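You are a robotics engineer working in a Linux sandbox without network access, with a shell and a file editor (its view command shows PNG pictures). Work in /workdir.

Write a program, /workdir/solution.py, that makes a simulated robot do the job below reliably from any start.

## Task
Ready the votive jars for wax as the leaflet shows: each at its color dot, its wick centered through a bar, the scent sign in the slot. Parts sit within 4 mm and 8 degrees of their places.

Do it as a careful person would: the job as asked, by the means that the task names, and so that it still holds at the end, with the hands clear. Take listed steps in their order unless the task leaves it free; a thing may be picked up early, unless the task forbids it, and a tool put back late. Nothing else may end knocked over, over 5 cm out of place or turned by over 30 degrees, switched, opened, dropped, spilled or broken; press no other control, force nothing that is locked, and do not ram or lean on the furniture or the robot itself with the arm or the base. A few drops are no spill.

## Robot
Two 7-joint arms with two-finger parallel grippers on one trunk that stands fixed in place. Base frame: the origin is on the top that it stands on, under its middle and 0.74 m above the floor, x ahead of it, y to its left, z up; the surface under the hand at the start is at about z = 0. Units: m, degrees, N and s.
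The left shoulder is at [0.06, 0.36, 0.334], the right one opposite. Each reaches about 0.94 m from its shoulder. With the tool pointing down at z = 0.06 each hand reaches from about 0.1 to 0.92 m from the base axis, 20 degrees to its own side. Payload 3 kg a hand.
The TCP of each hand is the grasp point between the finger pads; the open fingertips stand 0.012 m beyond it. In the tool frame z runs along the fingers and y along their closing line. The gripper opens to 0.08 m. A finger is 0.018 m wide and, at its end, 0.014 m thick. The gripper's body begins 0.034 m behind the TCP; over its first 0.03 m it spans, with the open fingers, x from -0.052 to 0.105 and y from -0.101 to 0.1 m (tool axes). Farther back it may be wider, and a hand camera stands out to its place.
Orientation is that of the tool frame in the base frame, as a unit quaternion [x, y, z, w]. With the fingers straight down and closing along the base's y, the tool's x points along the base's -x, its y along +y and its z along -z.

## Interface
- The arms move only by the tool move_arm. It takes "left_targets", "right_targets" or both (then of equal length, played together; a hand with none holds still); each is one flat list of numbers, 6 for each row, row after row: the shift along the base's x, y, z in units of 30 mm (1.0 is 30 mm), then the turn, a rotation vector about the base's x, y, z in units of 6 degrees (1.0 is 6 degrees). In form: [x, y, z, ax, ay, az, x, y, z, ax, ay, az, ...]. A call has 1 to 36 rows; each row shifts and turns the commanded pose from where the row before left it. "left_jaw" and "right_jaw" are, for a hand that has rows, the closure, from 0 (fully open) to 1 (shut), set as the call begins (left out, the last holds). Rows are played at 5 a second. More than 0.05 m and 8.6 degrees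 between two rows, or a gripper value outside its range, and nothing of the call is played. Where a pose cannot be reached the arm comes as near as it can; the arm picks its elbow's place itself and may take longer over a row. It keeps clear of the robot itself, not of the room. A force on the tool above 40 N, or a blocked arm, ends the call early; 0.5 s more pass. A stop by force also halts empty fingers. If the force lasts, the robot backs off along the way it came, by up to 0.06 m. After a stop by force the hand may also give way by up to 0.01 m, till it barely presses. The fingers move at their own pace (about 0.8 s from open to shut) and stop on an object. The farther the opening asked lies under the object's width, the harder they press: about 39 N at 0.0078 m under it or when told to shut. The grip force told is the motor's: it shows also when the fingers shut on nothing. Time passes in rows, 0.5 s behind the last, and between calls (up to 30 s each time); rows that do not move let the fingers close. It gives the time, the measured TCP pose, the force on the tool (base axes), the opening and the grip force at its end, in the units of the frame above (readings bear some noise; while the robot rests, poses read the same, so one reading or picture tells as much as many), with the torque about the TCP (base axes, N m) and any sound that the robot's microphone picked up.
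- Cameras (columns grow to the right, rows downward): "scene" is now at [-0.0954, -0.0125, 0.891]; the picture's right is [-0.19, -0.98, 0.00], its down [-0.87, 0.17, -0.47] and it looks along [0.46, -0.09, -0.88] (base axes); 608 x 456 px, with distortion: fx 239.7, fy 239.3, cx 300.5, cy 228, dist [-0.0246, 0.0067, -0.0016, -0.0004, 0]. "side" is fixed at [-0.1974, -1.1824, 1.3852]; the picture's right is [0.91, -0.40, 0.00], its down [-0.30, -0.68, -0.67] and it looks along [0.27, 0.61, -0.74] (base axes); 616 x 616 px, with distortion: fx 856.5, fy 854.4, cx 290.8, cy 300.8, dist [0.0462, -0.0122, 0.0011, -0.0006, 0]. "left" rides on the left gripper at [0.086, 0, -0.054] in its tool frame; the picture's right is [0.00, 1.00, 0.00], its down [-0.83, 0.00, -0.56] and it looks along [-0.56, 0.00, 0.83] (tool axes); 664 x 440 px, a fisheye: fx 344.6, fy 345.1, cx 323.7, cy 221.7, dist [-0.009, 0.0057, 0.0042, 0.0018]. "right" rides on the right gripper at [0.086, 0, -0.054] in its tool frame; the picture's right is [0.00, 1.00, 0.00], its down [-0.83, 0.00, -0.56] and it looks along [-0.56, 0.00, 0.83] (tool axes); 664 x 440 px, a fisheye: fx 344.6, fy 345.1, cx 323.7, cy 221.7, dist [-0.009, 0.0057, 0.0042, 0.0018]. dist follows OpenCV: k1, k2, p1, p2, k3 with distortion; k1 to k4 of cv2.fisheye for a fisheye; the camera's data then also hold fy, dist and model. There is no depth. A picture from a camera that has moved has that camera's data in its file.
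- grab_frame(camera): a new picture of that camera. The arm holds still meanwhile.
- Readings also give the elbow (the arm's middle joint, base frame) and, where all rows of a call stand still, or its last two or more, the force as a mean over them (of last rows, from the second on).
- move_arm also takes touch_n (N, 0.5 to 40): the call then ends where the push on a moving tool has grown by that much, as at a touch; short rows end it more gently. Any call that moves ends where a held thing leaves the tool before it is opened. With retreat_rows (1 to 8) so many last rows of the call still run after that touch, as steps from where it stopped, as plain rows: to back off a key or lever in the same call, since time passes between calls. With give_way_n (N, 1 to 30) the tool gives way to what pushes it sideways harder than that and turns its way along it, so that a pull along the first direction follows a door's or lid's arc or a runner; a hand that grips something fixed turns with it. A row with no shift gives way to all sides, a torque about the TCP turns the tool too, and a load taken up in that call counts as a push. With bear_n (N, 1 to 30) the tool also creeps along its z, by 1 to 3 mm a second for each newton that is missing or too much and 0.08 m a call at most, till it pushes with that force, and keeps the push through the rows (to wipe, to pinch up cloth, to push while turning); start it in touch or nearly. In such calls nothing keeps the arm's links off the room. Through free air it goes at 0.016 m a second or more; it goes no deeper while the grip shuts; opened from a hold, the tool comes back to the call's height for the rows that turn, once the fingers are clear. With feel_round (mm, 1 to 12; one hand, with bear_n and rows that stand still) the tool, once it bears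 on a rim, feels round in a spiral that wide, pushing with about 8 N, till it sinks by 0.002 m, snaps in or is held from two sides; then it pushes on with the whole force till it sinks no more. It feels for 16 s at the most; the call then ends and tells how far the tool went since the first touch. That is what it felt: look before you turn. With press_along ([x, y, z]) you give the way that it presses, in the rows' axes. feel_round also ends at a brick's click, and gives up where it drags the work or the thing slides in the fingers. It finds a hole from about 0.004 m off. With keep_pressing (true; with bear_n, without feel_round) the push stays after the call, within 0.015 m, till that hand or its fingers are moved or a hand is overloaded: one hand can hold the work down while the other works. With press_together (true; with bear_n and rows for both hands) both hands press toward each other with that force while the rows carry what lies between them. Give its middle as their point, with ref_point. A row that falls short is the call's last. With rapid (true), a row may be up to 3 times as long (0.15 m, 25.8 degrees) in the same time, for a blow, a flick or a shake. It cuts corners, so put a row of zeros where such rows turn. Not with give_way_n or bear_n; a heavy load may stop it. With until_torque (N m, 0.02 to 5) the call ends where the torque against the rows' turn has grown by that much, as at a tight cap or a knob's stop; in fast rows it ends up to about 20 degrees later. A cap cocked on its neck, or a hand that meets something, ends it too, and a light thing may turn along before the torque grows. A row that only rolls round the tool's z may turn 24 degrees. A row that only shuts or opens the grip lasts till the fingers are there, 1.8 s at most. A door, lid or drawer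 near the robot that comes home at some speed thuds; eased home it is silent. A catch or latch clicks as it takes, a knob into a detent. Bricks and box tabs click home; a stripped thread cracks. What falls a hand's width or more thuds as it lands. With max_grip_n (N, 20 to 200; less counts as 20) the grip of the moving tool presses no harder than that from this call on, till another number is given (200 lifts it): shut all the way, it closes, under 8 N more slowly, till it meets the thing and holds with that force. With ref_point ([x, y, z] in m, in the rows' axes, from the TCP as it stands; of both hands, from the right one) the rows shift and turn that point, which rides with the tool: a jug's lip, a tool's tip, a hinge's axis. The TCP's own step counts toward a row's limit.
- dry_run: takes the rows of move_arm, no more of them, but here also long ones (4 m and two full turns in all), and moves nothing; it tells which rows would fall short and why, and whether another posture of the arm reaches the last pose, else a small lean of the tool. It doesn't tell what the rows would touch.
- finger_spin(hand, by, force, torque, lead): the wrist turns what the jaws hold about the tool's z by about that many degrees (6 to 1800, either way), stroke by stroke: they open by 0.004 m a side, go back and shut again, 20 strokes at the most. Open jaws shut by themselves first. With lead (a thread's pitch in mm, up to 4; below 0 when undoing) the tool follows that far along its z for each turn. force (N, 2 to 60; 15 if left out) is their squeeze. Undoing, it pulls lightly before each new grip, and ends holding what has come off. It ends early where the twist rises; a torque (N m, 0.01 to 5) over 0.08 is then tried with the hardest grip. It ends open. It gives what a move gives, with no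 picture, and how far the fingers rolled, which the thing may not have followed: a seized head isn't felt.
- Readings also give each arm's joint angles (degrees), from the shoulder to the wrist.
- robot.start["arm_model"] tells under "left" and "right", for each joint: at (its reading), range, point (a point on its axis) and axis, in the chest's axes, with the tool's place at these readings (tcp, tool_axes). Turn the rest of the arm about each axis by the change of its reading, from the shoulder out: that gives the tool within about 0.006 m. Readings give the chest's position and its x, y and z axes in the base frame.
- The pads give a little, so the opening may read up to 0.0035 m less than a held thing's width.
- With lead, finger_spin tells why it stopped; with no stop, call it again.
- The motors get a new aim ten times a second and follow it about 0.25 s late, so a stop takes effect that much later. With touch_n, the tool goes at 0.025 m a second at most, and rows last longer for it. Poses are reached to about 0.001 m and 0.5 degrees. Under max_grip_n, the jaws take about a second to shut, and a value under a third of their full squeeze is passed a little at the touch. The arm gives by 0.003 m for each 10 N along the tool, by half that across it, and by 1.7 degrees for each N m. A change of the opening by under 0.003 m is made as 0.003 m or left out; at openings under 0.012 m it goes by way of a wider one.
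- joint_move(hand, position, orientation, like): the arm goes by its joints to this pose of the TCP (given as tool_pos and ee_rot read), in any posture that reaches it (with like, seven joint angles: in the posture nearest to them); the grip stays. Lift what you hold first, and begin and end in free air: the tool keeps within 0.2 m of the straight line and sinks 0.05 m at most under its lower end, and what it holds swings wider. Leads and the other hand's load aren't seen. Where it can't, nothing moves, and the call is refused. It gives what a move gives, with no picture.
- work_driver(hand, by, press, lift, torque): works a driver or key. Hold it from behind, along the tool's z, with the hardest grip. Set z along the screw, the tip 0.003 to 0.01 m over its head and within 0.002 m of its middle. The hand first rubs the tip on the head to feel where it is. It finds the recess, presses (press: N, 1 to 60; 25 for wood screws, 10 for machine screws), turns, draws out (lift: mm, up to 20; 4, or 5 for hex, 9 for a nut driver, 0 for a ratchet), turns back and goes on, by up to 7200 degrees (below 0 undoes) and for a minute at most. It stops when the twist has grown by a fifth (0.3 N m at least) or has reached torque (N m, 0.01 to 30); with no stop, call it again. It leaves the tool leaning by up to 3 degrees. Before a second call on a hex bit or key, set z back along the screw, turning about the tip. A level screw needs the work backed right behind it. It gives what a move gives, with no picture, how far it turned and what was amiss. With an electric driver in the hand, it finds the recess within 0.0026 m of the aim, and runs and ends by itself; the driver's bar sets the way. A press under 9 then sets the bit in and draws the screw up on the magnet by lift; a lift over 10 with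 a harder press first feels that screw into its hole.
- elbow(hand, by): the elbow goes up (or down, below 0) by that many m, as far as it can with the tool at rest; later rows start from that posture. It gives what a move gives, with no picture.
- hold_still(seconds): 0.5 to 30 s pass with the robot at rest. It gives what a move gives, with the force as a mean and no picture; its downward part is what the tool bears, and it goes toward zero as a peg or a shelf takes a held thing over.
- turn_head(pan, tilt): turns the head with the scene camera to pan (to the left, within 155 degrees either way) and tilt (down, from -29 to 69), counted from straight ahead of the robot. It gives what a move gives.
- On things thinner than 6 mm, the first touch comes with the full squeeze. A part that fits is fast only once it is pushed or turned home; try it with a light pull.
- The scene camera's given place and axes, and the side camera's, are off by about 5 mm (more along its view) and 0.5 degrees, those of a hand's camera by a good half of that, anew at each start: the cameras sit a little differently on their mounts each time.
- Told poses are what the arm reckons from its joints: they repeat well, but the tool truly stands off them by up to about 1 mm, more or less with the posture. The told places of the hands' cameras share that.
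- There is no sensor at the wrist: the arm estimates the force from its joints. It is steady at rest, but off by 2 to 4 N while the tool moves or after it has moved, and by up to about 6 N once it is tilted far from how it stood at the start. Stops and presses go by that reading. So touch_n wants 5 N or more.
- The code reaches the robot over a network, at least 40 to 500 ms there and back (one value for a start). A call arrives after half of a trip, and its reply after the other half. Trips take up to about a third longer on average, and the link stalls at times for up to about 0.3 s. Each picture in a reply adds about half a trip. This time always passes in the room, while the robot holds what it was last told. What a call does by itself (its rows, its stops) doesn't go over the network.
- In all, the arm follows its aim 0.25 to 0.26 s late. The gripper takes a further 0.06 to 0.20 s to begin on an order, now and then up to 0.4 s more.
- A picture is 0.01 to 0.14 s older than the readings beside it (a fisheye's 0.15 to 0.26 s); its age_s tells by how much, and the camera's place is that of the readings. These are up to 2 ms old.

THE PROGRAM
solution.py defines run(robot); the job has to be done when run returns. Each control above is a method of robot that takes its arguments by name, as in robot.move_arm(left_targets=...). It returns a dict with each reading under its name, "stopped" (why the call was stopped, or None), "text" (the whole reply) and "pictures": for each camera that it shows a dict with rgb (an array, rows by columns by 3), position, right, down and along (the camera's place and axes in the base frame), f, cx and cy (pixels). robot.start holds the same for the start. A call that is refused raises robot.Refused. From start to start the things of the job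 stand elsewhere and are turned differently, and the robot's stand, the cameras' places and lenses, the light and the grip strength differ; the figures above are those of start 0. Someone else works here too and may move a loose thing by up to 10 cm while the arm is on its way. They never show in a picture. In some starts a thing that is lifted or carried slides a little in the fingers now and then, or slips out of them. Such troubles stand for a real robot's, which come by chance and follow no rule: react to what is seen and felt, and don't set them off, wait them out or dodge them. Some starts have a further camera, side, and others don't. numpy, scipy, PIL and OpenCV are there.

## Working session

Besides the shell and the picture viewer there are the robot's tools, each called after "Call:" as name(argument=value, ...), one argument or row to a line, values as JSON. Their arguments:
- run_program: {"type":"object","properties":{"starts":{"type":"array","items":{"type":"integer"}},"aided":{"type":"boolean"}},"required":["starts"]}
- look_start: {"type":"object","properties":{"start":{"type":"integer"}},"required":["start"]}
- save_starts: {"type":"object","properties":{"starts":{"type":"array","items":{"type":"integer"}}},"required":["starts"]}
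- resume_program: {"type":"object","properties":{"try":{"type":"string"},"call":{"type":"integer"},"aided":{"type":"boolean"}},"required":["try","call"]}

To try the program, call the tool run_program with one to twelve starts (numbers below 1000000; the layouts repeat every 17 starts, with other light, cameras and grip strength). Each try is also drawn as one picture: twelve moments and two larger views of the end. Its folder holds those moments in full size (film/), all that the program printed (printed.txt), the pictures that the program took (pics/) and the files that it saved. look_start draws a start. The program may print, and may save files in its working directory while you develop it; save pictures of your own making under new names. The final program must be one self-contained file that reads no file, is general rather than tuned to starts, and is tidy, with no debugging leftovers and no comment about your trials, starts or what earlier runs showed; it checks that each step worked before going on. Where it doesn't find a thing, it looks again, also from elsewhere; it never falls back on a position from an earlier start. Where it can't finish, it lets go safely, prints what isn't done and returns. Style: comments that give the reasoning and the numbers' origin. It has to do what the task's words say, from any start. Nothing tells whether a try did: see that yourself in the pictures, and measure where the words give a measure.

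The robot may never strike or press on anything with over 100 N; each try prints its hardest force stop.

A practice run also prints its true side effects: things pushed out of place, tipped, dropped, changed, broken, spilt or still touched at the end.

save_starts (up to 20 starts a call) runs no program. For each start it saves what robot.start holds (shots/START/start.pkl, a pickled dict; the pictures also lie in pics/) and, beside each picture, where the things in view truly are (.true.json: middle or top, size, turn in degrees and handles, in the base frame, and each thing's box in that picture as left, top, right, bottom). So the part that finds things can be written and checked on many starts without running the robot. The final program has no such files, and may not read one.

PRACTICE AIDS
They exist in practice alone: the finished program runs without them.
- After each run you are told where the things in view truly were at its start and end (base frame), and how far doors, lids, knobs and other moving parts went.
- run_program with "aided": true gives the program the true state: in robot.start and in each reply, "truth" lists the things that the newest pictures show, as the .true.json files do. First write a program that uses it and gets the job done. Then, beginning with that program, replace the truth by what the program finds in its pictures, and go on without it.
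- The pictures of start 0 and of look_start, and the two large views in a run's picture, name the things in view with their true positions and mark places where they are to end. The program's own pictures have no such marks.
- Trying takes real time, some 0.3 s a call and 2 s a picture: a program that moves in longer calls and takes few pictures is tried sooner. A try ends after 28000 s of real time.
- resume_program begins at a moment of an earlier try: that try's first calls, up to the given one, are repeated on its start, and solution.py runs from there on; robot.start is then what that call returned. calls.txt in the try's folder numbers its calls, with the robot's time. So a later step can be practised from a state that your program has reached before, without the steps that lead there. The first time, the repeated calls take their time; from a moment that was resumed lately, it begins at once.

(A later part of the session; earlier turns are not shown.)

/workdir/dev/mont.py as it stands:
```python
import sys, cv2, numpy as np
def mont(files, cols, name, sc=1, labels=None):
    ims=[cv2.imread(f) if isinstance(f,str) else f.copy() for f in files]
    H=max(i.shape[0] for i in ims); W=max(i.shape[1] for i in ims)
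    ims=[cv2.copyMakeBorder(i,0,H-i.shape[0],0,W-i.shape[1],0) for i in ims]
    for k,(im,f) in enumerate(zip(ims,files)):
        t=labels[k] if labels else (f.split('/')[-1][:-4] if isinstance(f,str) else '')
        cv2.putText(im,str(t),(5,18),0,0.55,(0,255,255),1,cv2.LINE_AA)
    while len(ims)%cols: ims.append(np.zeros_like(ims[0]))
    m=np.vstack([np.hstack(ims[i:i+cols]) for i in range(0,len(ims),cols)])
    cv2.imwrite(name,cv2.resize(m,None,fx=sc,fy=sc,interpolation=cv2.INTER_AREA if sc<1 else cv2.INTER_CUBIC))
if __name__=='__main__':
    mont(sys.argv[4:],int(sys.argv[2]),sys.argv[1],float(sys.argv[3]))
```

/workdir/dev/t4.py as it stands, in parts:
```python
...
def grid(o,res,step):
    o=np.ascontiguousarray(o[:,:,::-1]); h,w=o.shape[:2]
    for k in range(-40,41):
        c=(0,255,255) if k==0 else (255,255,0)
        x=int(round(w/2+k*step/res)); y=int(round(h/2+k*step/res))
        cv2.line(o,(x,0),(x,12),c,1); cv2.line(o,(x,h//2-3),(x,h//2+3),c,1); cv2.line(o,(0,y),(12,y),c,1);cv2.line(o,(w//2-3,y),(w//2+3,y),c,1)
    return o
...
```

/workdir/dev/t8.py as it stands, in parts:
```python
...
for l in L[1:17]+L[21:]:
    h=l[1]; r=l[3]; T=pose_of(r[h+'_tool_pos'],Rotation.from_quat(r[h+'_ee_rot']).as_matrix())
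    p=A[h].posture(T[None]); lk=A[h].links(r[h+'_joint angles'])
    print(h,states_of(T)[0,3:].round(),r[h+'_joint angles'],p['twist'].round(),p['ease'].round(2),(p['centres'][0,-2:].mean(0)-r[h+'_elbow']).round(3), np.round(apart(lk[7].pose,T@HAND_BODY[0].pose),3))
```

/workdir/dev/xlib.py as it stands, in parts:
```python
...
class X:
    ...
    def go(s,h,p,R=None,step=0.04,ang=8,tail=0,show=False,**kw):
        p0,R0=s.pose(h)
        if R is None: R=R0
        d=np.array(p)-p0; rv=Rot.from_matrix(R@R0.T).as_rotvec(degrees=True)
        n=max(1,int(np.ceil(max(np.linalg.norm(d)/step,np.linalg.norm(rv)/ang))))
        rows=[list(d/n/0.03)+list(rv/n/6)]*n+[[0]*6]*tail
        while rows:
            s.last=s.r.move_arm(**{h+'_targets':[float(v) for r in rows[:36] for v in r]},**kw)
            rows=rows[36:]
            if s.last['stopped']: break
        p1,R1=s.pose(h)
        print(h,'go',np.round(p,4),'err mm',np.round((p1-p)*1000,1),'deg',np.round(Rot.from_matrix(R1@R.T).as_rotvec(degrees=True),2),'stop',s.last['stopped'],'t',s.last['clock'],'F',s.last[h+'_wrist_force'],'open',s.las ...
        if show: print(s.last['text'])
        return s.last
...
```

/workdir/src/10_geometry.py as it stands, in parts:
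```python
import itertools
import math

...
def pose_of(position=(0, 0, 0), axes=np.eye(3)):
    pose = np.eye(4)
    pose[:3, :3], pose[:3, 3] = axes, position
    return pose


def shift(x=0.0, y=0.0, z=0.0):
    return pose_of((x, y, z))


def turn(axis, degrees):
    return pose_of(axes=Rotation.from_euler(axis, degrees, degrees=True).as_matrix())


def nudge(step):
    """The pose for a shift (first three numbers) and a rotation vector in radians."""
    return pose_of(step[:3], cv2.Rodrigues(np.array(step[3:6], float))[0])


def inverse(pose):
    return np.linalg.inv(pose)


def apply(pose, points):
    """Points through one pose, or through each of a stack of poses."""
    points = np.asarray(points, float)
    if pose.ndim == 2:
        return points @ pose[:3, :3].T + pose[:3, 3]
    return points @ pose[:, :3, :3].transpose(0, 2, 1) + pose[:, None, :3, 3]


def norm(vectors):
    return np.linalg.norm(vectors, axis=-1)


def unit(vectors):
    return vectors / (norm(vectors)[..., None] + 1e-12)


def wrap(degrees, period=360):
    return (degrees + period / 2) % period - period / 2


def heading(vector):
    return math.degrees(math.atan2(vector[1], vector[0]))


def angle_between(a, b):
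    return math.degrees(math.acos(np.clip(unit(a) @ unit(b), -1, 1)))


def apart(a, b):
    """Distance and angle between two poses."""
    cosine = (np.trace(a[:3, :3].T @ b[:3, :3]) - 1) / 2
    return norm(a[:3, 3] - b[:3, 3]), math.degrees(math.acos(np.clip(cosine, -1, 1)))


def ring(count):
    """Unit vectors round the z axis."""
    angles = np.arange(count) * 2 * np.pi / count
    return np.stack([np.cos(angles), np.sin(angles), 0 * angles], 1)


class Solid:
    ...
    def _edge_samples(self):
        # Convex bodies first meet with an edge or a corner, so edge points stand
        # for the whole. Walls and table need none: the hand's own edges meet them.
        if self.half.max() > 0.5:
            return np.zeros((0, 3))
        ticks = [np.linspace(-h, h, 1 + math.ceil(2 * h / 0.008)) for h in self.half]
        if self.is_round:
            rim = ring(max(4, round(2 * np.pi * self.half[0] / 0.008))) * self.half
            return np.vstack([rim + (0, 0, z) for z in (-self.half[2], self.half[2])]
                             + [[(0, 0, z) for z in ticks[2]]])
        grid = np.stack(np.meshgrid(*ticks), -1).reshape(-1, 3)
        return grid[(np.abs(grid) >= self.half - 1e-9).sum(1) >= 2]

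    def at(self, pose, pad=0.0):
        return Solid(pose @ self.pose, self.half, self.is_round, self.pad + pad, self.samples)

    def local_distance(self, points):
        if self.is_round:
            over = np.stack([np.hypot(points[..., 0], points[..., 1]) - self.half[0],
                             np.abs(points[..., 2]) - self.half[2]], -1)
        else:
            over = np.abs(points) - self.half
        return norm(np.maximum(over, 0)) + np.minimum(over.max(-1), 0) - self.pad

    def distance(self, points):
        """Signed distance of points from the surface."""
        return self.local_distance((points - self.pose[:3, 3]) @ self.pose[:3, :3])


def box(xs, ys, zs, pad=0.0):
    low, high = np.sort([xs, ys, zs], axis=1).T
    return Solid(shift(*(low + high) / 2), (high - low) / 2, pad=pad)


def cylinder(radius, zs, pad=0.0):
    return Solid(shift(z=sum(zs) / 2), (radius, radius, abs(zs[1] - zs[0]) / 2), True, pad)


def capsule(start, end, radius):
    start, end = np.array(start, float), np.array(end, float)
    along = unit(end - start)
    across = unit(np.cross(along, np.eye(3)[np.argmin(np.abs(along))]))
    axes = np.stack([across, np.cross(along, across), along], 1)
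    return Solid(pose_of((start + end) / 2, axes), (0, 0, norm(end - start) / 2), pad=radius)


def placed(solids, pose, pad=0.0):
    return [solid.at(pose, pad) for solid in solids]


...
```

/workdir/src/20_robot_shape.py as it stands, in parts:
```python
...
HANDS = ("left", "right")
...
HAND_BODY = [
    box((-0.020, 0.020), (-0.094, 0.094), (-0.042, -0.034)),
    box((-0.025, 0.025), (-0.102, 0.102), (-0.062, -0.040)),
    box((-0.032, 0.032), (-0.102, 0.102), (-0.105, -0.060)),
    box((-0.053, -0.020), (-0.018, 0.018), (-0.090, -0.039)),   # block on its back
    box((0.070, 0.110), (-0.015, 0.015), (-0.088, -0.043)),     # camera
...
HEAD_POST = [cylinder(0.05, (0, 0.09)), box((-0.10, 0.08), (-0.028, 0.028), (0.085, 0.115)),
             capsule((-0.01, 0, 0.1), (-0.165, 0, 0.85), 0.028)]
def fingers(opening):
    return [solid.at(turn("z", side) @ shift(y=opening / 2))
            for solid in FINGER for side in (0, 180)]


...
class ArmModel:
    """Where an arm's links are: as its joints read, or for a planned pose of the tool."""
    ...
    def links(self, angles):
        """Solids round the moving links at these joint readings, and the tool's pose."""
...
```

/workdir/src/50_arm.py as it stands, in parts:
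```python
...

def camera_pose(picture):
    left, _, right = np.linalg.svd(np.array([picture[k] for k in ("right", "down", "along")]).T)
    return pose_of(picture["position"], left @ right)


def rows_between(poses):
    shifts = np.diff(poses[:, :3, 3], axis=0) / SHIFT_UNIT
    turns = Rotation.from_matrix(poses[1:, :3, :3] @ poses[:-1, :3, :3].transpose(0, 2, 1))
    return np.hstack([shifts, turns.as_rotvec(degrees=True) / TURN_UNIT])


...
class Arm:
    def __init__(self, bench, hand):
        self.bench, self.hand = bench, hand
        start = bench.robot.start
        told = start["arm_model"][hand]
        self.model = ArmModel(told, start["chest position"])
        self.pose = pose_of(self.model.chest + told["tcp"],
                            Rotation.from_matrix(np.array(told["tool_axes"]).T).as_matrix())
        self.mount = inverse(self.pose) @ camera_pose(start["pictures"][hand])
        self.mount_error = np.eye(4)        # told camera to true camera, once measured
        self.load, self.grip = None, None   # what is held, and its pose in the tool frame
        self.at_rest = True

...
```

```bash
cd /workdir; cat > src/30_shapes.py <<'E'


# ----------------------------------------------------------------------------
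# The things' shapes, measured from close pictures. Each has its origin under its middle.
# ----------------------------------------------------------------------------

COLOURS = ("amber", "green", "blue")
TRAY_TOP, RECESS_FLOOR, RECESS_SPACING = 0.022, 0.008, 0.100
DOT_X, SLOT_X, SLOT_FLOOR = -0.0413, 0.0583, 0.008     # from the recesses, away from the robot
JAR_RADIUS, JAR_HEIGHT, JAR_FLOOR = 0.027, 0.062, 0.006
WICK_HEIGHT, WICK_RADIUS, TAB_RADIUS = 0.090, 0.0016, 0.010
BAR_LENGTH, BAR_WIDTH, BAR_HEIGHT, BAR_NOTCH = 0.084, 0.018, 0.014, 0.004
SIGN_LENGTH, SIGN_THICKNESS, SIGN_HEIGHT, SIGN_IN_BLOCK = 0.080, 0.0045, 0.060, 0.008
UP = np.array([0.0, 0.0, 1.0])

# An outline is a stack of edge points, each with these six rows. An edge shows where just
# one of its two faces looks at the camera. The thing's colour is expected at INSET inside it.
POINT, TANGENT, FACE, OTHER_FACE, OUTWARD, INSET = range(6)


def rectangle(xs, ys):
    return np.array([(xs[i], ys[j], 0) for i, j in ((0, 0), (1, 0), (1, 1), (0, 1))], float)


def border(corners, spacing):
    """Points along a counterclockwise polygon, with its direction and outward normal."""
    for start, end in zip(corners, np.roll(corners, -1, 0)):
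        count, along = math.ceil(norm(end - start) / spacing), unit(end - start)
        for share in (np.arange(count) + 0.5) / count:
            yield start + share * (end - start), along, np.cross(along, UP)


def prism(corners, zs, spacing, inset):
    edges = [(point + z * UP, along, side, cap, side + cap, inset * UP)
             for point, along, side in border(corners, spacing)
             for z, cap in zip(zs, (-UP, UP))]
    sides = np.cross(unit(np.roll(corners, -1, 0) - corners), UP)
    count = int((zs[1] - zs[0]) / spacing)
    edges += [(corner + (zs[0] + (zs[1] - zs[0]) * (i + 0.5) / count) * UP, UP, before, after,
               before + after, inset * UP)
              for corner, before, after in zip(corners, np.roll(sides, 1, 0), sides)
              for i in range(count)]
    return np.array(edges)


def mark(corners, z, spacing, inset):
    """The border of a hole or a print in a face that looks up."""
    return np.array([(point + z * UP, along, UP, 0 * UP, -side, inset * UP)
                     for point, along, side in border(corners, spacing)])


def moved(outline, pose):
    result = outline.copy()
    result[:, :INSET] = outline[:, :INSET] @ pose[:3, :3].T
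    result[:, POINT] += pose[:3, 3]
    return result


class Shape:
    """What a kind of thing looks like, what room it takes, and how it can lie on the table.

    spot is a point of it that shows the colour spot_colour, in a patch at most spot_size
    across; rests are its poses on the table, each with the turn after which it looks the same.
    """

    def __init__(self, name, colour, solids, outline, spot=(0, 0, 0), spot_size=0.0,
                 rests=(), spot_colour=None):
        self.name, self.colour, self.solids = name, colour, solids
        self.outline = np.concatenate(outline)
        self.spot, self.spot_size = np.array(spot, float), spot_size
        self.spot_colour, self.rests = spot_colour or colour, rests
        self.middle = np.mean([solid.pose[:3, 3] for solid in solids[:1]], 0)


def jar_shape(colour):
    # The glass looks grey toward its outline, so its colour is sought well inside.
    # Its rim is a lighter ring, whose two borders are edges without a change of colour.
    outline = [prism(ring(36) * JAR_RADIUS, (0, JAR_HEIGHT), 0.008, 0.008),
               mark(ring(36) * JAR_RADIUS, JAR_HEIGHT, 1, 0),
               mark(ring(36) * 0.024, JAR_HEIGHT, 1, 0)]
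    rests = [(np.eye(4), 0), (shift(z=JAR_RADIUS) @ turn("y", 90), 360),
             (shift(z=JAR_HEIGHT) @ turn("y", 180), 0)]
    return Shape(f"{colour} jar", colour, [cylinder(JAR_RADIUS, (0, JAR_HEIGHT))], outline,
                 (0, 0, JAR_HEIGHT / 2), 0.075, rests)


def wick_shape():
    outline = [prism(ring(10) * WICK_RADIUS, (0.004, WICK_HEIGHT), 0.007, WICK_RADIUS),
               prism(ring(20) * TAB_RADIUS, (0, 0.001), 1, 0.003)]
    # Lying, it rests on its tab's rim and its tip.
    lean = math.degrees(math.asin((TAB_RADIUS - WICK_RADIUS) / WICK_HEIGHT))
    rests = [(np.eye(4), 0), (shift(z=TAB_RADIUS) @ turn("y", 90 + lean), 360)]
    solids = [cylinder(WICK_RADIUS, (0, WICK_HEIGHT)), cylinder(TAB_RADIUS, (0, 0.001))]
    return Shape("wick", "pale", solids, outline, (0, 0, WICK_HEIGHT / 2), 0.03, rests)


def bar_shape():
    half, foot, notch = BAR_LENGTH / 2, 0.030, 0.0275
    profile = np.array([(-half, 0), (-foot, 0), (-notch, BAR_NOTCH), (notch, BAR_NOTCH),
                        (foot, 0), (half, 0), (half, BAR_HEIGHT), (-half, BAR_HEIGHT)])
    body = prism(np.pad(profile, ((0, 0), (0, 1))), (-BAR_WIDTH / 2, BAR_WIDTH / 2), 0.0045, 0.004)
    outline = [moved(body, turn("x", 90)), mark(ring(12) * 0.0025, BAR_HEIGHT, 1, 0.002)]
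    rests = [(np.eye(4), 180), (shift(z=BAR_WIDTH / 2) @ turn("x", 90), 360),
             (shift(z=BAR_HEIGHT) @ turn("x", 180), 180), (shift(z=half) @ turn("y", 90), 360)]
    ys = (-BAR_WIDTH / 2, BAR_WIDTH / 2)
    solids = [box((-half, half), ys, (BAR_NOTCH, BAR_HEIGHT))]
    solids += [box((side * foot, side * half), ys, (0, BAR_NOTCH)) for side in (-1, 1)]
    return Shape("bar", "tan", solids, outline, (0, 0, BAR_HEIGHT / 2), 0.045, rests)


def plain_box(name, colour, size, spacing, inset, spot_size, rests):
    xs, ys, zs = (-size[0] / 2, size[0] / 2), (-size[1] / 2, size[1] / 2), (0, size[2])
    return Shape(name, colour, [box(xs, ys, zs)], [prism(rectangle(xs, ys), zs, spacing, inset)],
                 (0, 0, size[2] / 2), spot_size, rests)


def tray_shape():
    xs, ys = (-0.0522, 0.0747), (-0.150, 0.150)
    body = prism(rectangle(xs, ys), (0, TRAY_TOP), 0.008, 0.004)
    # The foot's edge lies in the tray's own shadow; only the top's edges are sharp.
    outline = [body[body[:, OTHER_FACE, 2] > 0.5],
               mark(rectangle((SLOT_X - 0.00315, SLOT_X + 0.00315), (-0.041, 0.041)),
                    TRAY_TOP, 0.005, 0.003)]
    outline += [mark(ring(16) * 0.007 + (DOT_X, i * RECESS_SPACING, 0), TRAY_TOP, 1, 0.002)
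                for i in (-1, 0, 1)]
    lugs = box((-0.011, 0.011), (-0.169, 0.169), (0, 0.006))
    return Shape("tray", "pale", [box(xs, ys, (0, TRAY_TOP)), lugs], outline,
                 (DOT_X, 0, TRAY_TOP), 0.02, [(np.eye(4), 360)], "dot")


def leaflet_shape():
    """A board that leans back at 60 degrees from its origin, on a foot and a prop."""
    lean, xs, ys = turn("y", -60.2), (0, 0.305), (-0.21, 0.21)
    board = prism(rectangle(xs, ys), (-0.004, 0), 0.015, 0.004)
    solids = [box(xs, ys, (-0.05, 0)).at(lean), box((0.002, 0.195), ys, (0, 0.006)),
              box((0.1, 0.195), ys, (0, 0.17))]
    return Shape("leaflet", "pale", solids, [moved(board[board[:, OTHER_FACE, 2] > 0.5], lean)])


JARS = {colour: jar_shape(colour) for colour in COLOURS}
WICK, BAR, TRAY, LEAFLET = wick_shape(), bar_shape(), tray_shape(), leaflet_shape()
BLOCK = plain_box("sign block", "tan", (0.094, 0.032, 0.026), 0.005, 0.004, 0.06,
                  [(np.eye(4), 180)])
SIGN = plain_box("sign", "dark", (SIGN_LENGTH, SIGN_THICKNESS, SIGN_HEIGHT), 0.004, 0.002, 0.08,
                 [(shift(z=SIGN_THICKNESS / 2) @ turn("x", 90), 180)])
E
cat > src/40_vision.py <<'E'


# ----------------------------------------------------------------------------
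# Seeing. A thing is first sought by its colour, then its outline is fitted to edges.
# ----------------------------------------------------------------------------

def ramp(values, low, high):
    return np.clip((values - low) / (high - low), 0, 1)


def colour_maps(image):
    """How much each pixel looks like each material, in a picture where the tray is white.

    Hues are shares of the brightness, so shade changes little. Measured (red, yellow):
    table (0.10, 0.05), bars (0.07, 0.09), amber (0.20, 0.18), green (-0.26, 0.19),
    blue (-0.10, -0.28); the table has a third of the tray's brightness.
    """
    total = image.sum(2) + 0.05
    red, yellow = (image[..., 0] - image[..., 1]) / total, (image[..., 1] - image[..., 2]) / total
    warm, bright = red + yellow, total / 3
    maps = {"amber": ramp(warm, 0.22, 0.30) * ramp(yellow, 0.09, 0.13) * ramp(red, 0.11, 0.15),
            "green": ramp(-red, 0.04, 0.10) * ramp(yellow, 0.0, 0.05) * ramp(-warm, -0.14, -0.08),
            "blue": ramp(-yellow, 0.05, 0.13) * ramp(-warm, 0.10, 0.18),
            "tan": (ramp(yellow - 0.6 * red, 0.012, 0.04) * ramp(red, 0.02, 0.045)
                    * ramp(-red, -0.17, -0.13) * ramp(bright, 0.2, 0.35)),
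            "pale": ramp(-np.abs(warm), -0.13, -0.07) * ramp(bright, 0.33, 0.5),
            "dark": ramp(-np.hypot(red + 0.02, yellow + 0.02), -0.11, -0.07)
            * ramp(-bright, -0.48, -0.36)}
    maps["dot"] = np.maximum.reduce([maps[colour] for colour in COLOURS])
    return {name: values.astype(np.float32) for name, values in maps.items()}


def sample(image, pixels):
    flat = np.asarray(pixels, np.float32).reshape(-1, 2)
    rows = np.pad(flat, ((0, -len(flat) % 256 or 256), (0, 0))).reshape(-1, 256, 2)
    values = cv2.remap(image, rows, None, cv2.INTER_LINEAR, borderMode=cv2.BORDER_REPLICATE)
    return values.reshape(-1, *image.shape[2:])[:len(flat)].reshape(pixels.shape[:-1]
                                                                    + image.shape[2:])


def silhouette(outline, eyes):
    """Which edge points show from which eye, and their outward directions across the view."""
    rays = outline[:, POINT] - eyes[:, None]
    facing = [(rays * outline[:, face]).sum(2) < 0 for face in (FACE, OTHER_FACE)]
    eye, edge = np.nonzero(facing[0] != facing[1])
    outward = unit(np.cross(outline[edge, TANGENT], rays[eye, edge]))
    return eye, edge, outward * np.sign((outward * outline[edge, OUTWARD]).sum(1))[:, None]


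class Camera:
    """What is learnt about a hand's camera during the job."""

    def __init__(self):
        self.mount_error = np.eye(4)    # from the told pose to the true one
        self.white = None               # the tray's colour in its pictures


class View:
    """One fisheye picture, with the robot's solids as they stood when it was taken."""

    def __init__(self, picture, camera, screens):
        self.picture, self.camera, self.screens = picture, camera, screens
        self.told = camera_pose(picture)
        self.focal = np.array([picture["f"], picture["fy"]])
        self.centre = np.array([picture["cx"], picture["cy"]])
        self.size = np.array(picture["rgb"].shape[1::-1])
        # The lens as a table from the angle off the axis to the radius in the picture.
        self.angles = np.linspace(0, 1.4, 700)
        self.radii = self.angles * np.polyval([*picture["dist"][::-1], 1], self.angles ** 2)
        self.grid = np.stack(np.meshgrid(*[np.arange(0, n, 4) for n in self.size]), -1)
        self.free = ~self.covered(screens)
        rgb = picture["rgb"].astype(np.float32)
        if camera.white is None:
            camera.white = self._tray_colour(rgb)
        self.image = cv2.GaussianBlur(rgb / camera.white, (0, 0), 0.7)
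        self.maps = colour_maps(self.image)

    def _tray_colour(self, rgb):
        """Tray and leaflet are the lightest things on the table."""
        on_table = self.free & within_table(self.on_level(self.grid, 0))
        colours = rgb[::4, ::4][on_table]
        lightness = colours.min(1)
        return np.median(colours[lightness > 0.9 * np.percentile(lightness, 97)], 0)

    @property
    def pose(self):
        return self.told @ self.camera.mount_error

    def to_pixels(self, local):
        side = np.hypot(local[..., 0], local[..., 1]) + 1e-12
        radius = np.interp(np.arctan2(side, local[..., 2]), self.angles, self.radii)
        return self.centre + self.focal * local[..., :2] * (radius / side)[..., None]

    def to_rays(self, pixels):
        offsets = (pixels - self.centre) / self.focal
        angle = np.interp(norm(offsets), self.radii, self.angles)[..., None]
        return np.concatenate([unit(offsets) * np.sin(angle), np.cos(angle)], -1)

    def project(self, points):
        return self.to_pixels(apply(inverse(self.pose), points))

    def on_level(self, pixels, z):
        pose = self.pose
        rays = self.to_rays(pixels) @ pose[:3, :3].T
        return pose[:3, 3] + rays * ((z - pose[2, 3]) / np.minimum(rays[..., 2:], -1e-3))

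    def inside(self, pixels, margin=4):
        # The picture's corners lie outside the lens's circle.
        return (((pixels > margin) & (pixels < self.size - 1 - margin)).all(-1)
                & (norm((pixels - self.centre) / self.focal) < 1.08))

    def hidden(self, points, solids):
        result = np.zeros(len(points), bool)
        for solid in solids:
            result |= solid.blocks(self.pose[:3, 3], points)
        return result

    def covered(self, solids):
        """Every fourth pixel: whether one of the solids stands before the table there."""
        points = self.on_level(self.grid, 0).reshape(-1, 3)
        return self.hidden(points, solids).reshape(self.grid.shape[:2])

    def colour_match(self, shape, poses, free, slack):
        """For each pose, the summed step of colour across the outline, and the points seen.

        With slack, the outline may be off by about that much.
        """
        outline = shape.outline[shape.outline[:, INSET, 2] > 0][::2 if len(poses) > 1 else 1]
        relative = inverse(self.pose) @ poses
        eyes = -np.einsum("nji,nj->ni", relative[:, :3, :3], relative[:, :3, 3])
        which, edge, outward = silhouette(outline, eyes)
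        points = np.einsum("nij,nj->ni", relative[which, :3, :3], outline[edge, POINT])
        points += relative[which, :3, 3]
        outward = np.einsum("nij,nj->ni", relative[which, :3, :3], outward)
        inner = self.to_pixels(points - outward * outline[edge, INSET, 2:])
        outer = self.to_pixels(points + outward * (0.002 + slack))
        likeness = self.maps[shape.colour]
        grow = round(self.focal[0] * slack / np.median(norm(relative[:, :3, 3])))
        grown = cv2.dilate(likeness, cv2.getStructuringElement(cv2.MORPH_ELLIPSE,
                                                               (2 * grow + 1,) * 2))
        seen = self.inside(outer) & (sample(free.astype(np.float32), outer / 4) > 0.9)
        step = (sample(grown, inner) - sample(likeness, outer)) * seen
        return np.bincount(which, step, len(poses)), np.bincount(which, seen, len(poses))

    def find_edges(self, shape, pose, reach, solids):
        """Seeks the picture's edge within reach (pixels) of each visible point of the outline."""
        relative = inverse(self.pose) @ pose
        _, edge, outward = silhouette(shape.outline, inverse(relative)[None, :3, 3])
        outline = shape.outline[edge]
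        pixels = self.to_pixels(apply(relative, outline[:, POINT]))
        own = placed(shape.solids, pose, -0.0006)
        seen = self.inside(pixels) & ~self.hidden(apply(pose, outline[:, POINT]),
                                                  self.screens + solids + own)
        outline, outward, pixels = outline[seen], outward[seen], pixels[seen]
        across = unit(self.to_pixels(apply(relative, outline[:, POINT] + 1e-4 * outward)) - pixels)
        offsets = np.arange(-reach - 3, reach + 3.1, 0.5)
        line = pixels[:, None] + offsets[:, None] * across[:, None]
        sideways = across[:, None, ::-1] * (1.2, -1.2)
        profile = sum(sample(self.image, line + i * sideways) for i in (-1, 0, 1)) / 3
        likeness = sample(self.maps[shape.colour], line)
        # Slope and colour step at each offset within reach, and one more on either side.
        slope = norm(profile[:, 7:-3] - profile[:, 3:-7])
        inner = np.maximum.reduce([likeness[:, i:i - 10] for i in (0, 2, 4)])
        step = (inner - likeness[:, 10:])[:, 1:-1]
        before, here, after = slope[:, :-2], slope[:, 1:-1], slope[:, 2:]
        offsets = offsets[6:-6]
        # The grain of the pictures makes slopes up to about 0.03.
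        merit = ((here >= before) & (here > after) & (here > 0.03)) * here / (here + 0.06)
        merit = merit * np.clip(0.5 + step * (outline[:, INSET, 2:] > 0), 0.05, None)
        best = (merit * np.exp(-(offsets / reach) ** 2)).argmax(1)
        pick = np.arange(len(best)), best
        offset = offsets[best] + 0.25 * (before - after)[pick] / np.minimum(
            (before - 2 * here + after)[pick], -1e-9).clip(None, -1e-9)
        found = merit[pick] > 0.05
        rays = self.to_rays(pixels + offset[:, None] * across)
        normals = unit(np.cross(outline[:, TANGENT] @ relative[:3, :3].T, rays))
        return Edges(outline[found, POINT], normals[found], offset[found], len(outline))


# Points of a shape, the planes through the camera in which the picture shows them,
# how far (pixels) from where they were expected, and how many points were sought.
Edges = collections.namedtuple("Edges", "points normals offsets sought")
# A fitted pose, the share of its visible outline that lies on edges, the mean step of
# colour across it, and how many points of it were visible.
Fit = collections.namedtuple("Fit", "pose sharp colour points")


def within_table(points):
    """The part of the table that the arms can work on."""
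    return (points[..., 0] > -0.03) & (points[..., 0] < 0.68) & (np.abs(points[..., 1]) < 0.85)


def fit_outline(shape, pose, views, solids, slack, frame=None, reaches=(5, 3, 2, 2), camera=None):
    """Least squares of the outline against the views' edges.

    slack holds what is expected of the pose's error: three shifts (m) and three turns
    (degrees) in the given frame. With camera, that camera's mount is fitted too.
    """
    frame = shift(*apply(pose, shape.middle)) if frame is None else frame
    # The mount is told to about 4 mm and half a degree.
    spread = np.r_[slack[:3], np.radians(slack[3:]), [0.004] * 3, np.radians([0.5] * 3)]
    count = 12 if camera else 6
    total = np.zeros(12)
    if camera:
        total[6:] = np.r_[camera.mount_error[:3, 3],
                          Rotation.from_matrix(camera.mount_error[:3, :3]).as_rotvec()]
    for reach in reaches:
        found = [view.find_edges(shape, pose, reach, solids) for view in views]
        for _ in range(3):
            matrix, vector = np.diag(spread ** -2.0), -total / spread ** 2
            for view, edges in zip(views, found):
                local = apply(inverse(view.pose) @ pose, edges.points)
                normals = edges.normals * (view.focal[0] / norm(local))[:, None]
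                misses = (normals * local).sum(1)
                to_frame = inverse(frame) @ view.pose
                turned = normals @ to_frame[:3, :3].T
                slopes = np.hstack([turned, np.cross(apply(to_frame, local), turned),
                                    -normals, -np.cross(local, normals)])
                slopes[:, 6:] *= view.camera is camera
                # Neighbouring edge points err together, so each counts as good to a pixel.
                weights = 1 / (1 + (misses / (0.3 * reach)) ** 2)
                matrix += slopes.T @ (slopes * weights[:, None])
                vector -= slopes.T @ (misses * weights)
            step = np.linalg.solve(matrix[:count, :count], vector[:count])
            total[:count] += step
            pose = frame @ nudge(step) @ inverse(frame) @ pose
            if camera:
                camera.mount_error = nudge(total[6:])
    return rate(shape, pose, views, solids)


def rate(shape, pose, views, solids):
    found = [view.find_edges(shape, pose, 2, solids) for view in views]
    sought = sum(edges.sought for edges in found)
    sharp = sum((np.abs(edges.offsets) < 1.2).sum() for edges in found) / max(sought, 1)
    steps, counts = np.sum([view.colour_match(shape, pose[None], view.free, 0.0005)
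                            for view in views], 0)[:, 0]
    return Fit(pose, sharp, steps / max(counts, 1), sought)


def colour_scores(shape, poses, views, masks, slack):
    steps, counts = np.sum([view.colour_match(shape, poses, mask, slack)
                            for view, mask in zip(views, masks)], 0)
    # A pose that shows less than the others should not win by a few lucky points.
    return steps / np.maximum(counts, 0.6 * counts.max() + 1)


def climb(shape, poses, views, masks, slack, frame=None, crowd=150):
    """The best match in colour near the given poses, by ever closer random trials."""
    random = np.random.default_rng(0)
    for scale in (1, 0.6, 0.35, 0.2, 0.1):
        trials = poses[random.integers(len(poses), size=crowd)]
        steps = random.normal(size=(crowd, 6)) * slack * scale
        nudges = np.tile(np.eye(4), (crowd, 1, 1))
        nudges[:, :3, :3] = Rotation.from_rotvec(steps[:, 3:], degrees=True).as_matrix()
        nudges[:, :3, 3] = steps[:, :3]
        about = shift(*apply(poses[0], shape.middle)) if frame is None else frame
        trials = np.concatenate([poses, about @ nudges @ inverse(about) @ trials])
        scores = colour_scores(shape, trials, views, masks, min(0.006, max(slack[:3]) * scale / 2))
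        poses = trials[np.argsort(-scores)[:6]]
    return poses[0]


ON_TABLE = np.array([0.004, 0.004, 1e-6, 1e-4, 1e-4, 8])     # slack of a thing that lies flat


def search(shape, views, solids, wanted=1, area=within_table):
    """The best fits of a shape at rest on the table, apart from the known solids."""
    masks = [view.free & ~view.covered([solid.at(np.eye(4), 0.002) for solid in solids])
             for view in views]
    spots = []
    for view, mask in zip(views, masks):
        likeness = view.maps[shape.spot_colour]
        width = 1 + round(view.focal[0] * shape.spot_size / view.pose[2, 3])
        patches = cv2.morphologyEx(likeness, cv2.MORPH_TOPHAT, np.ones((width, width)))
        pixels = np.argwhere(patches > 0.5)[:, ::-1]
        spots.append(pixels[mask[pixels[:, 1] // 4, pixels[:, 0] // 4]])
    candidates = []
    for rest, period in shape.rests:
        spot = apply(rest, shape.spot)
        places = np.vstack([view.on_level(pixels, spot[2]) for view, pixels in zip(views, spots)])
        cell = max(0.005, shape.spot_size / 8)
        places = np.unique((places[area(places), :2] / cell).round(), axis=0) * cell
        # A spot of the right colour in every view that shows it.
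        places = np.c_[places, np.full(len(places), spot[2])]
        for view, mask in zip(views, masks):
            pixels = view.project(places)
            grown = cv2.dilate(view.maps[shape.spot_colour], np.ones((9, 9)))
            shown = view.inside(pixels) & (sample(mask.astype(np.float32), pixels / 4) > 0.9)
            places = places[~shown | (sample(grown, pixels) > 0.3)]
        if not len(places):
            continue
        spun = np.array([turn("z", yaw) @ shift(-spot[0], -spot[1]) @ rest
                         for yaw in range(0, period or 1, 15)])
        poses = np.repeat(spun[None], len(places), 0)
        poses[:, :, :2, 3] += places[:, None, :2]
        poses = poses.reshape(-1, 4, 4)
        scores = np.concatenate([colour_scores(shape, part, views, masks, 0.004) for part in
                                 np.array_split(poses, 1 + len(poses) // 3000)])
        candidates.append((poses, apply(poses, shape.middle[None])[:, 0], scores))
    fits = []
    for _ in range(wanted + 3):
        tops = [scores.max() for _, _, scores in candidates]
        if len(fits) == wanted or max(tops, default=0) < 0.25:
            break
        _, middles, scores = candidates[np.argmax(tops)]
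        place = middles[scores.argmax()]
        # Each way of lying there is tried; the usual one, listed first, has a small bonus.
        trials = []
        for index, (poses, middles, scores) in enumerate(candidates):
            near = np.where(norm(middles - place) < 0.05, scores, -1)
            for pose in distinct(poses[np.argsort(-near)[:12]], shape) if near.max() > 0.2 else ():
                pose = climb(shape, pose[None], views, masks, ON_TABLE, crowd=60)
                fit = fit_outline(shape, pose, views, solids, ON_TABLE + (0, 0, 5e-4, .3, .3, 0))
                trials.append((fit.sharp + fit.colour / 2 + 0.04 * (index == 0), fit))
        fit = max(trials, key=lambda trial: trial[0])[1]
        taken = placed(shape.solids, fit.pose) if is_sure(fit) else []
        for _, middles, scores in candidates:
            scores[norm(middles - place) < 0.015] = -1
            for solid in taken:
                scores[solid.distance(middles) < 0.012] = -1
        if taken:
            fits.append(fit)
            solids = solids + taken
    return fits


def distinct(poses, shape):
    """The first pose, and the first one that is turned well away from it."""
    turned = [pose for pose in poses if apart(pose, poses[0])[1] > 60]
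    return [poses[0]] + turned[:1]


def is_sure(fit):
    return fit.points >= 15 and fit.sharp > 0.55 and fit.colour > 0.25
E
python3 - <<'E'
import re
p='/workdir/src/10_geometry.py'; s=open(p).read()
s=s.replace("import itertools\n","import collections\nimport itertools\n")
s=s.replace('''        return self.local_distance((points - self.pose[:3, 3]) @ self.pose[:3, :3])
''','''        return self.local_distance((points - self.pose[:3, 3]) @ self.pose[:3, :3])

    def blocks(self, eye, points):
        """Whether the solid lies on the line from the eye to each point."""
        start = (eye - self.pose[:3, 3]) @ self.pose[:3, :3]
        rays = (points - eye) @ self.pose[:3, :3] + 1e-12
        half = np.maximum(self.half + self.pad, 0)
        crossings = np.stack([(-half - start) / rays, (half - start) / rays])
        enter, leave = crossings.min(0).max(1), crossings.max(0).min(1)
        if self.is_round:
            square = (rays[:, :2] ** 2).sum(1)
            nearest = -rays[:, :2] @ start[:2] / square
            chord = nearest ** 2 - (start[:2] @ start[:2] - half[0] ** 2) / square
            root = np.sqrt(np.maximum(chord, 0))
            enter, leave = np.maximum(enter, nearest - root), np.minimum(leave, nearest + root)
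        return np.maximum(enter, 0) < np.minimum(leave, 1)
''')
s=s.replace("(0, 0, norm(end - start) / 2), pad=radius)","(0, 0, norm(end - start) / 2), True, radius)")
s=s.replace("rim = ring(max(4, round","rim = ring(max(1, round")
open(p,'w').write(s)
p='/workdir/src/50_arm.py'; s=open(p).read()
a=s.index("def camera_pose"); b=s.index("def rows_between")
cp=s[a:b]; s=s[:a]+s[b:]; open(p,'w').write(s)
p='/workdir/src/40_vision.py'; s=open(p).read()
s=s.replace("def ramp(",cp+"def ramp(",1); open(p,'w').write(s)
E
cat > dev/off.py <<'E'
# offline harness: loads the program's source and turns logs into Views
import glob, pickle, time, sys
exec(''.join(open(f).read() for f in sorted(glob.glob('/workdir/src/*.py'))))
from mont import mont
np.set_printoptions(precision=3,suppress=True,linewidth=200)
START=pickle.load(open('/workdir/shots/0/start.pkl','rb'))
MODELS={h:ArmModel(START['arm_model'][h],START['chest position']) for h in HANDS}
def tool_of(r,h): return pose_of(r[h+'_tool_pos'],Rotation.from_quat(r[h+'_ee_rot']).as_matrix())
def views_of(run):
    L=pickle.load(open(f'/workdir/runs/{run}/log.pkl','rb')); cams={h:Camera() for h in HANDS}; out=[]
    for tag,h,p,r in L:
        if h not in HANDS: out.append(None); continue
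        o=HANDS[1-HANDS.index(h)]
        sc=placed(HAND_BODY[:3]+fingers(r[h+'_opening']),tool_of(r,h),0.002)+MODELS[o].links(r[o+'_joint angles'])+MODELS[h].links(r[h+'_joint angles'])[:7]+MODELS[h].pedestal+MODELS[o].pedestal+HEAD_POST
        v=View(p,cams[h],sc); v.r=r; v.hand=h; v.tag=tag; out.append(v)
    return out,cams
def draw(v,things,solids=(),img=None,sc=1):
    im=cv2.resize(v.picture['rgb'][:,:,::-1].copy(),None,fx=sc,fy=sc,interpolation=cv2.INTER_CUBIC) if img is None else img
    for shape,pose in things:
        _,e,_=silhouette(shape.outline,(inverse(pose)@v.pose)[None,:3,3]); P=apply(pose,shape.outline[e,POINT])
        hid=v.hidden(P,v.screens+list(solids)+placed(shape.solids,pose,-0.0006))
        for (x,y),h in zip(v.project(P),hid):
            x,y=int(round((x+.5)*sc-.5)),int(round((y+.5)*sc-.5))
            if 0<=x<im.shape[1] and 0<=y<im.shape[0]: cv2.circle(im,(x,y),1 if sc>1 else 0,(255,0,0) if h else (255,0,255),-1)
    return im
def classes(v):
    pal=dict(amber=(0,128,255),green=(0,255,0),blue=(255,0,0),tan=(0,255,255),pale=(255,255,255),dark=(255,0,255))
    im=sum(v.maps[k][...,None]*np.array(c) for k,c in pal.items())
    fr=cv2.resize(v.free.astype(np.float32),None,fx=4,fy=4)[:440,:664,None]
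    return np.clip(im*(0.4+0.6*fr)+30*(1-fr),0,255).astype(np.uint8)
E
cd dev; python3 - <<'E'
from off import *
ims=[]
for run,ids in (('007_start0',(1,2)),('008_start11',(5,)),('008_start9',(3,))):
    t=time.time(); vs,c=views_of(run); print(time.time()-t,[x.white for x in c.values()])
    ims+=[classes(vs[i]) for i in ids]
for run,ids in (('005_start3',(1,12,21)),('006_start13',(4,12,16,9,2))):
    vs,c=views_of(run); print([x.white for x in c.values()])
    for x in c.values(): x.white=np.array([190,185,168],np.float32)
    ims+=[classes(View(vs[i].picture,vs[i].camera,vs[i].screens)) for i in ids]
mont(ims,3,'../v/m.png',0.75,['']*20)
E
```

```text
1.1206445693969727 [array([203., 197., 179.], dtype=float32), array([163., 158., 144.], dtype=float32)]
1.0552380084991455 [array([224., 215., 201.], dtype=float32), array([198., 192., 177.], dtype=float32)]
1.0540685653686523 [array([196., 181., 156.], dtype=float32), array([195., 174., 149.], dtype=float32)]
[array([144.5, 125.5, 108. ], dtype=float32), array([152., 151., 139.], dtype=float32)]
[array([137., 133., 118.], dtype=float32), array([186., 181., 149.], dtype=float32)]
```

View /workdir/v/m.png

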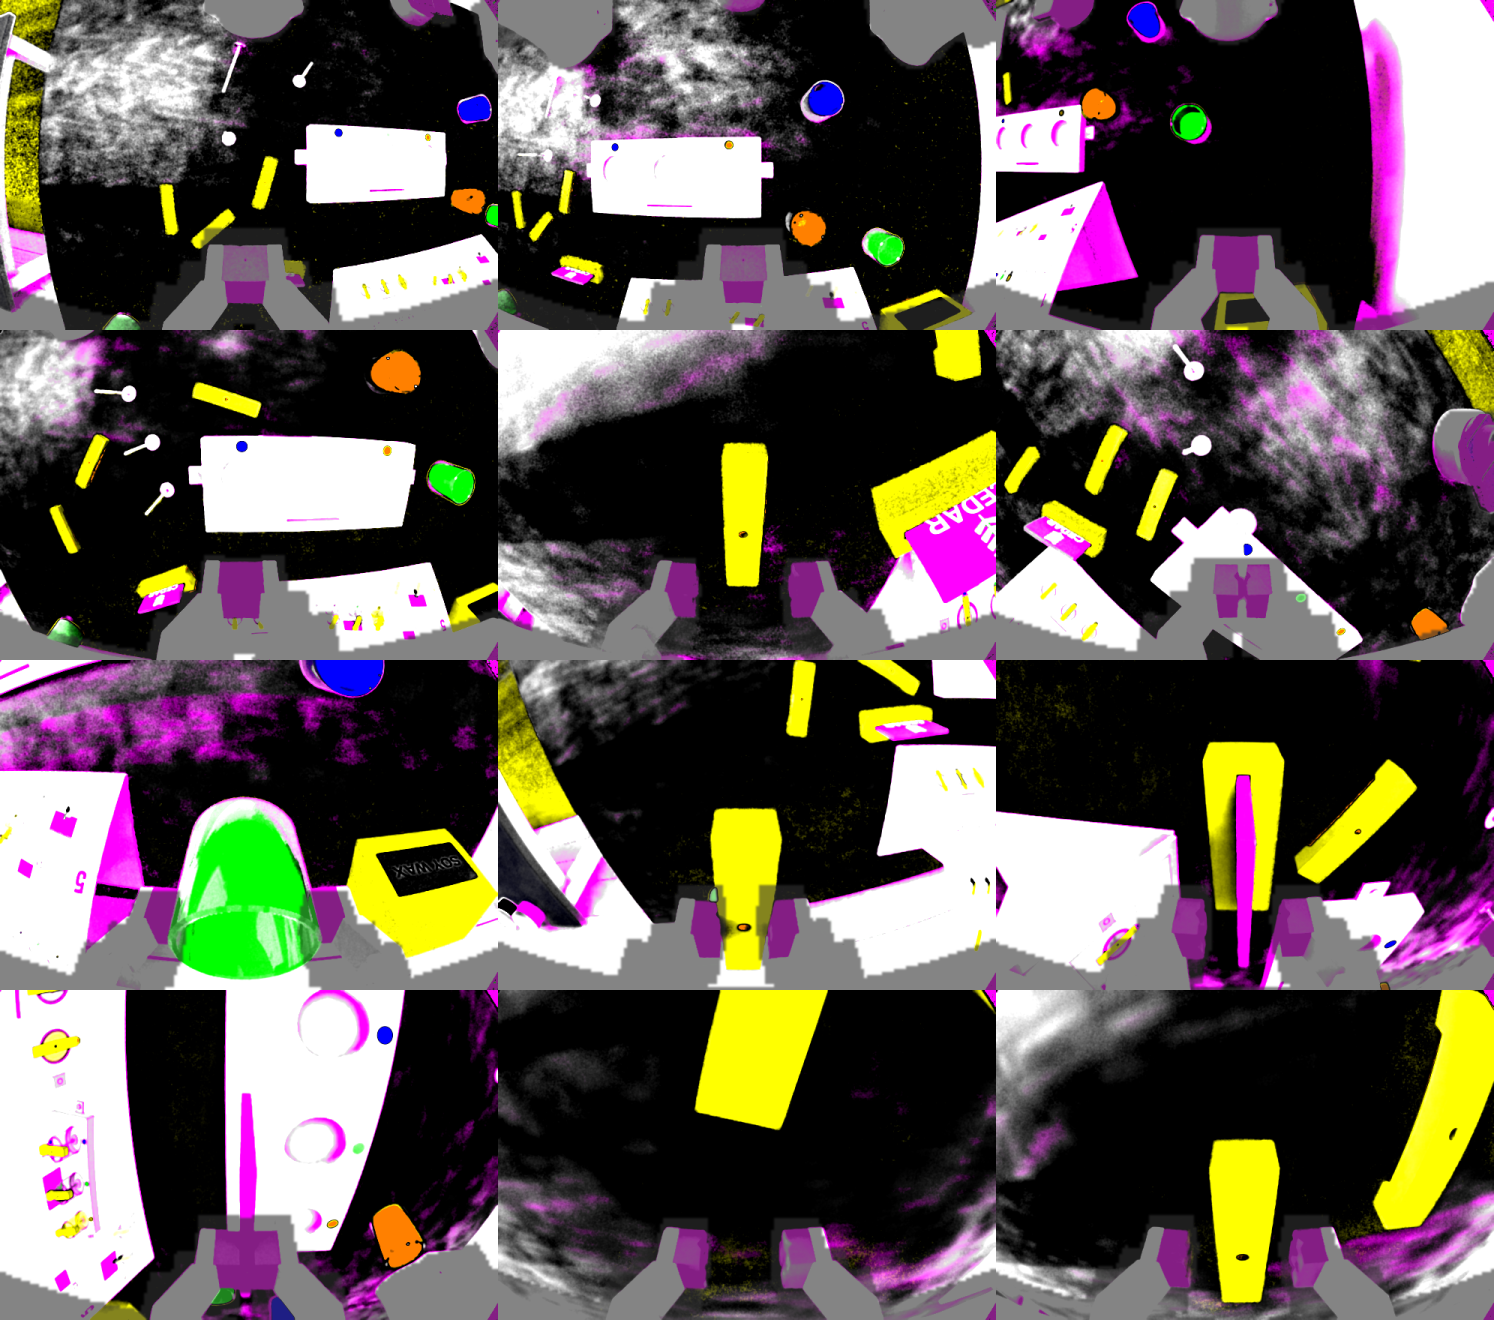

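```bash
cd /workdir; python3 - <<'E'
p='/workdir/src/40_vision.py'; s=open(p).read()
a=s.index('            "pale": ramp('); b=s.index('    maps["dot"]')
s=s[:a]+'''            "cream": ramp(-np.hypot(red, yellow), -0.10, -0.06) * ramp(bright, 0.48, 0.62),
            "dark": ramp(-np.hypot(red + 0.03, yellow + 0.03), -0.10, -0.06)
            * ramp(-bright, -0.42, -0.32)}
    # A thin wick is told from the table's sheen by being lighter than what lies round it.
    around = cv2.medianBlur(np.clip(image[..., 2] * 160, 0, 255).astype(np.uint8), 61) / 160
    maps["pale"] = (ramp(-np.hypot(red, yellow), -0.14, -0.09)
                    * ramp(image[..., 2] - np.minimum(around, 0.45), 0.08, 0.2))
'''+s[b:]
s=s.replace('''        on_table = self.free & within_table(self.on_level(self.grid, 0))
        colours = rgb[::4, ::4][on_table]
''','''        points = self.on_level(self.grid, 0)
        colours = rgb[::4, ::4][self.free & within_table(points) & (np.abs(points[..., 1]) < 0.45)]
''').replace('lightness, 97','lightness, 96')
open(p,'w').write(s)
p='/workdir/src/30_shapes.py'; s=open(p).read()
s=s.replace('"tray", "pale"','"tray", "cream"').replace('"leaflet", "pale"','"leaflet", "cream"')
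open(p,'w').write(s)
p='/workdir/dev/off.py'; s=open(p).read()
s=s.replace("def views_of(run):","def views_of(run,first=(2,6),white=None):").replace("out=[]\n    for tag,h,p,r in L:\n        if h not in HANDS: out.append(None); continue","out=[None]*len(L)\n    if white is not None:\n        for c in cams.values(): c.white=np.array(white,np.float32)\n    for i in list(first)+[i for i in range(len(L)) if i not in first]:\n        tag,h,p,r=L[i]\n        if h not in HANDS: continue").replace("out.append(v)","out[i]=v")
open(p,'w').write(s)
E
cat > dev/s1.py <<'E'
from off import *
def truth_of(vs):
    T={}
    for v in vs:
        for t in v.r['truth']: T[(t['name'],tuple(t['centre']))]=t
    return list(T.values())
def err(T,key,shape,pose,zc):
    c=apply(pose,(0,0,zc)); t=min((t for t in T if key in t['name']),key=lambda t:norm(c-t['centre']))
    return f"{np.round((c-t['centre'])*1000,1)} y{wrap(heading(pose[:3,0])-t['yaw'],180):.0f} t{angle_between(pose[:3,2],UP):.0f}/{t['tilt']}"
ims=[]
for run in sys.argv[1:]:
    vs,cams=views_of(run); T=truth_of(vs); t0=time.time()
    tray=search(TRAY,[vs[2]],[])[0]; print(run,'tray',tray.pose[:3,3],round(heading(tray.pose[:3,0]),1),np.array(tray[1:]),round(time.time()-t0,1))
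    pose=tray.pose
    for h in HANDS:
        mine=[v for v in vs if v.hand==h]
        f=fit_outline(TRAY,pose,mine,[],np.array([.01,.01,.0005,.1,.1,3]),reaches=(8,5,3,2,2),camera=cams[h]); pose=f.pose
        e=cams[h].mount_error; print('  ',h,f.pose[:3,3]*1000,np.array(f[1:]),e[:3,3]*1000,Rotation.from_matrix(e[:3,:3]).as_rotvec(degrees=True))
    use=[vs[i] for i in (1,2,5,6)]
    things=[(TRAY,pose)]; solids=placed(TRAY.solids,pose)
    t0=time.time()
    guess=np.array([pose@shift(x,y)@turn('z',a) for x in np.arange(.09,.26,.015) for y in np.arange(-.18,.181,.03) for a in range(-24,25,4)])
    masks=[v.free&~v.covered(solids) for v in use]
    sc=colour_scores(LEAFLET,guess,use,masks,0.01)
    g=climb(LEAFLET,guess[np.argsort(-sc)[:6]],use,masks,np.array([.012,.015,0,0,0,3]))
    f=fit_outline(LEAFLET,g,use,solids,ON_TABLE); t=[t for t in T if t['name']=='leaflet'][0]
    print('   leaflet',(apply(f.pose,(.0965,0,.133))-t['centre'])*1000,round(heading(f.pose[:3,0])-90-t['yaw'],1),np.array(f[1:]),round(time.time()-t0,1))
    things.append((LEAFLET,f.pose)); solids+=placed(LEAFLET.solids,f.pose)
    for shape,n,key,zc in [(JARS[c],1,c,.031) for c in COLOURS]+[(BLOCK,1,'block',.013),(BAR,3,'bar',.007),(WICK,3,'tabbed',.045)]:
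        t0=time.time(); fits=search(shape,use,solids,n)
        print('  ',shape.name,round(time.time()-t0,1),'MISSING' if len(fits)<n else '',' | '.join(err(T,key,shape,f.pose,zc)+f' s{f.sharp:.2f} c{f.colour:.2f}' for f in fits))
        for f in fits: things.append((shape,f.pose)); solids+=placed(shape.solids,f.pose)
    ims.append(draw(vs[2],things,solids=[]))
mont(ims,2,'../v/m.png',1,sys.argv[1:])
E
cd dev; python3 s1.py 007_start0 008_start10
```

```text
007_start0 tray [ 0.348 -0.12   0.002] 0.2 [  0.985   0.951 194.   ] 0.2
   left [ 353.172 -121.936    1.065] [  1.      0.835 634.   ] [0.203 0.428 1.935] [-0.269 -0.128 -0.238]
   right [ 350.903 -120.788    1.292] [  1.      0.976 706.   ] [-0.366 -0.119  4.932] [-0.406 -0.143  0.091]
   leaflet [5.268 3.049 0.819] -0.1 [  0.974   0.826 116.   ] 0.4
   amber jar 0.7  [ 2.7 -0.8  0.5] y-60 t0/0 s0.77 c0.73
   green jar 0.7  [ 3.2 -0.1  0.1] y89 t0/0 s0.80 c0.81
   blue jar 0.7  [ 3.3 -1.8  0.3] y49 t180/0 s0.80 c0.69
   sign block 0.8  [ 3.5 -2.8  0. ] y2 t0/0 s0.68 c0.47
   bar 7.3  [ 2.5 -3.1  0.2] y-1 t0/0 s0.79 c0.61 | [ 2.5 -0.4  1. ] y0 t0/0 s0.77 c0.58 | [268.9 826.    1.9] y73 t90/0 s0.80 c0.56
   wick 4.0 MISSING [ 0.6 -1.7  0.5] y-88 t95/96 s0.84 c0.44
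008_start10 tray [ 0.348  0.178 -0.001] 0.2 [  0.994   0.97  178.   ] 0.2
   left [347.695 179.682  -0.509] [  1.      0.952 690.   ] [ 0.088 -1.837  7.523] [ 0.004 -0.106  0.227]
   right [348.262 181.15   -0.004] [  0.997   0.871 620.   ] [ 0.224 -1.698 -2.056] [-0.178  0.221  0.222]
   leaflet [-0.855 -3.487 -0.205] -0.0 [  0.93    0.798 129.   ] 0.4
   amber jar 0.7  [-0.5 -0.5  0.5] y-33 t0/0 s0.92 c0.81
   green jar 0.8  [-0.8 -0.5  0.2] y20 t0/0 s0.92 c0.89
   blue jar 0.7  [-1.  -0.2  0.3] y72 t180/0 s0.96 c0.86
   sign block 1.1  [-1.7  1.3  0.3] y-0 t0/0 s0.74 c0.60
   bar 8.4  [-1.1 -0.4 -1. ] y-0 t0/11 s0.78 c0.56 | [-1.9  1.5  0.4] y-0 t0/0 s0.60 c0.61 | [-1.   1.2  0.2] y-0 t0/0 s0.80 c0.64
   wick 4.8  [ 64.8  85.9 -39. ] y36 t95/0 s0.60 c0.32 | [-1.4  1.1 -0.2] y51 t0/0 s0.88 c0.61 | [-1.1  0.6 -0.4] y60 t0/0 s0.84 c0.62
```

```bash
cd /workdir/dev; python3 - <<'E'
from off import *
ims=[]
for run in ('007_start0','008_start10','008_start1'):
    vs,c=views_of(run)
    for i in (1,2,6,3):
        v=vs[i]; P=[t['centre'] for t in v.r['truth'] if 'tabbed' in t['name']]
        u=v.project(np.mean(P,0)[None])[0].astype(int); x=np.clip(u[0]-90,0,664-180); y=np.clip(u[1]-75,0,440-150)
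        a=v.picture['rgb'][y:y+150,x:x+180,::-1]; b=(v.maps['pale'][y:y+150,x:x+180,None]*np.full(3,255)).astype(np.uint8)
        ims.append(np.vstack([a,b]))
mont(ims,6,'../v/m.png',1.45,['']*20)
E
```

```text
(no output)
```

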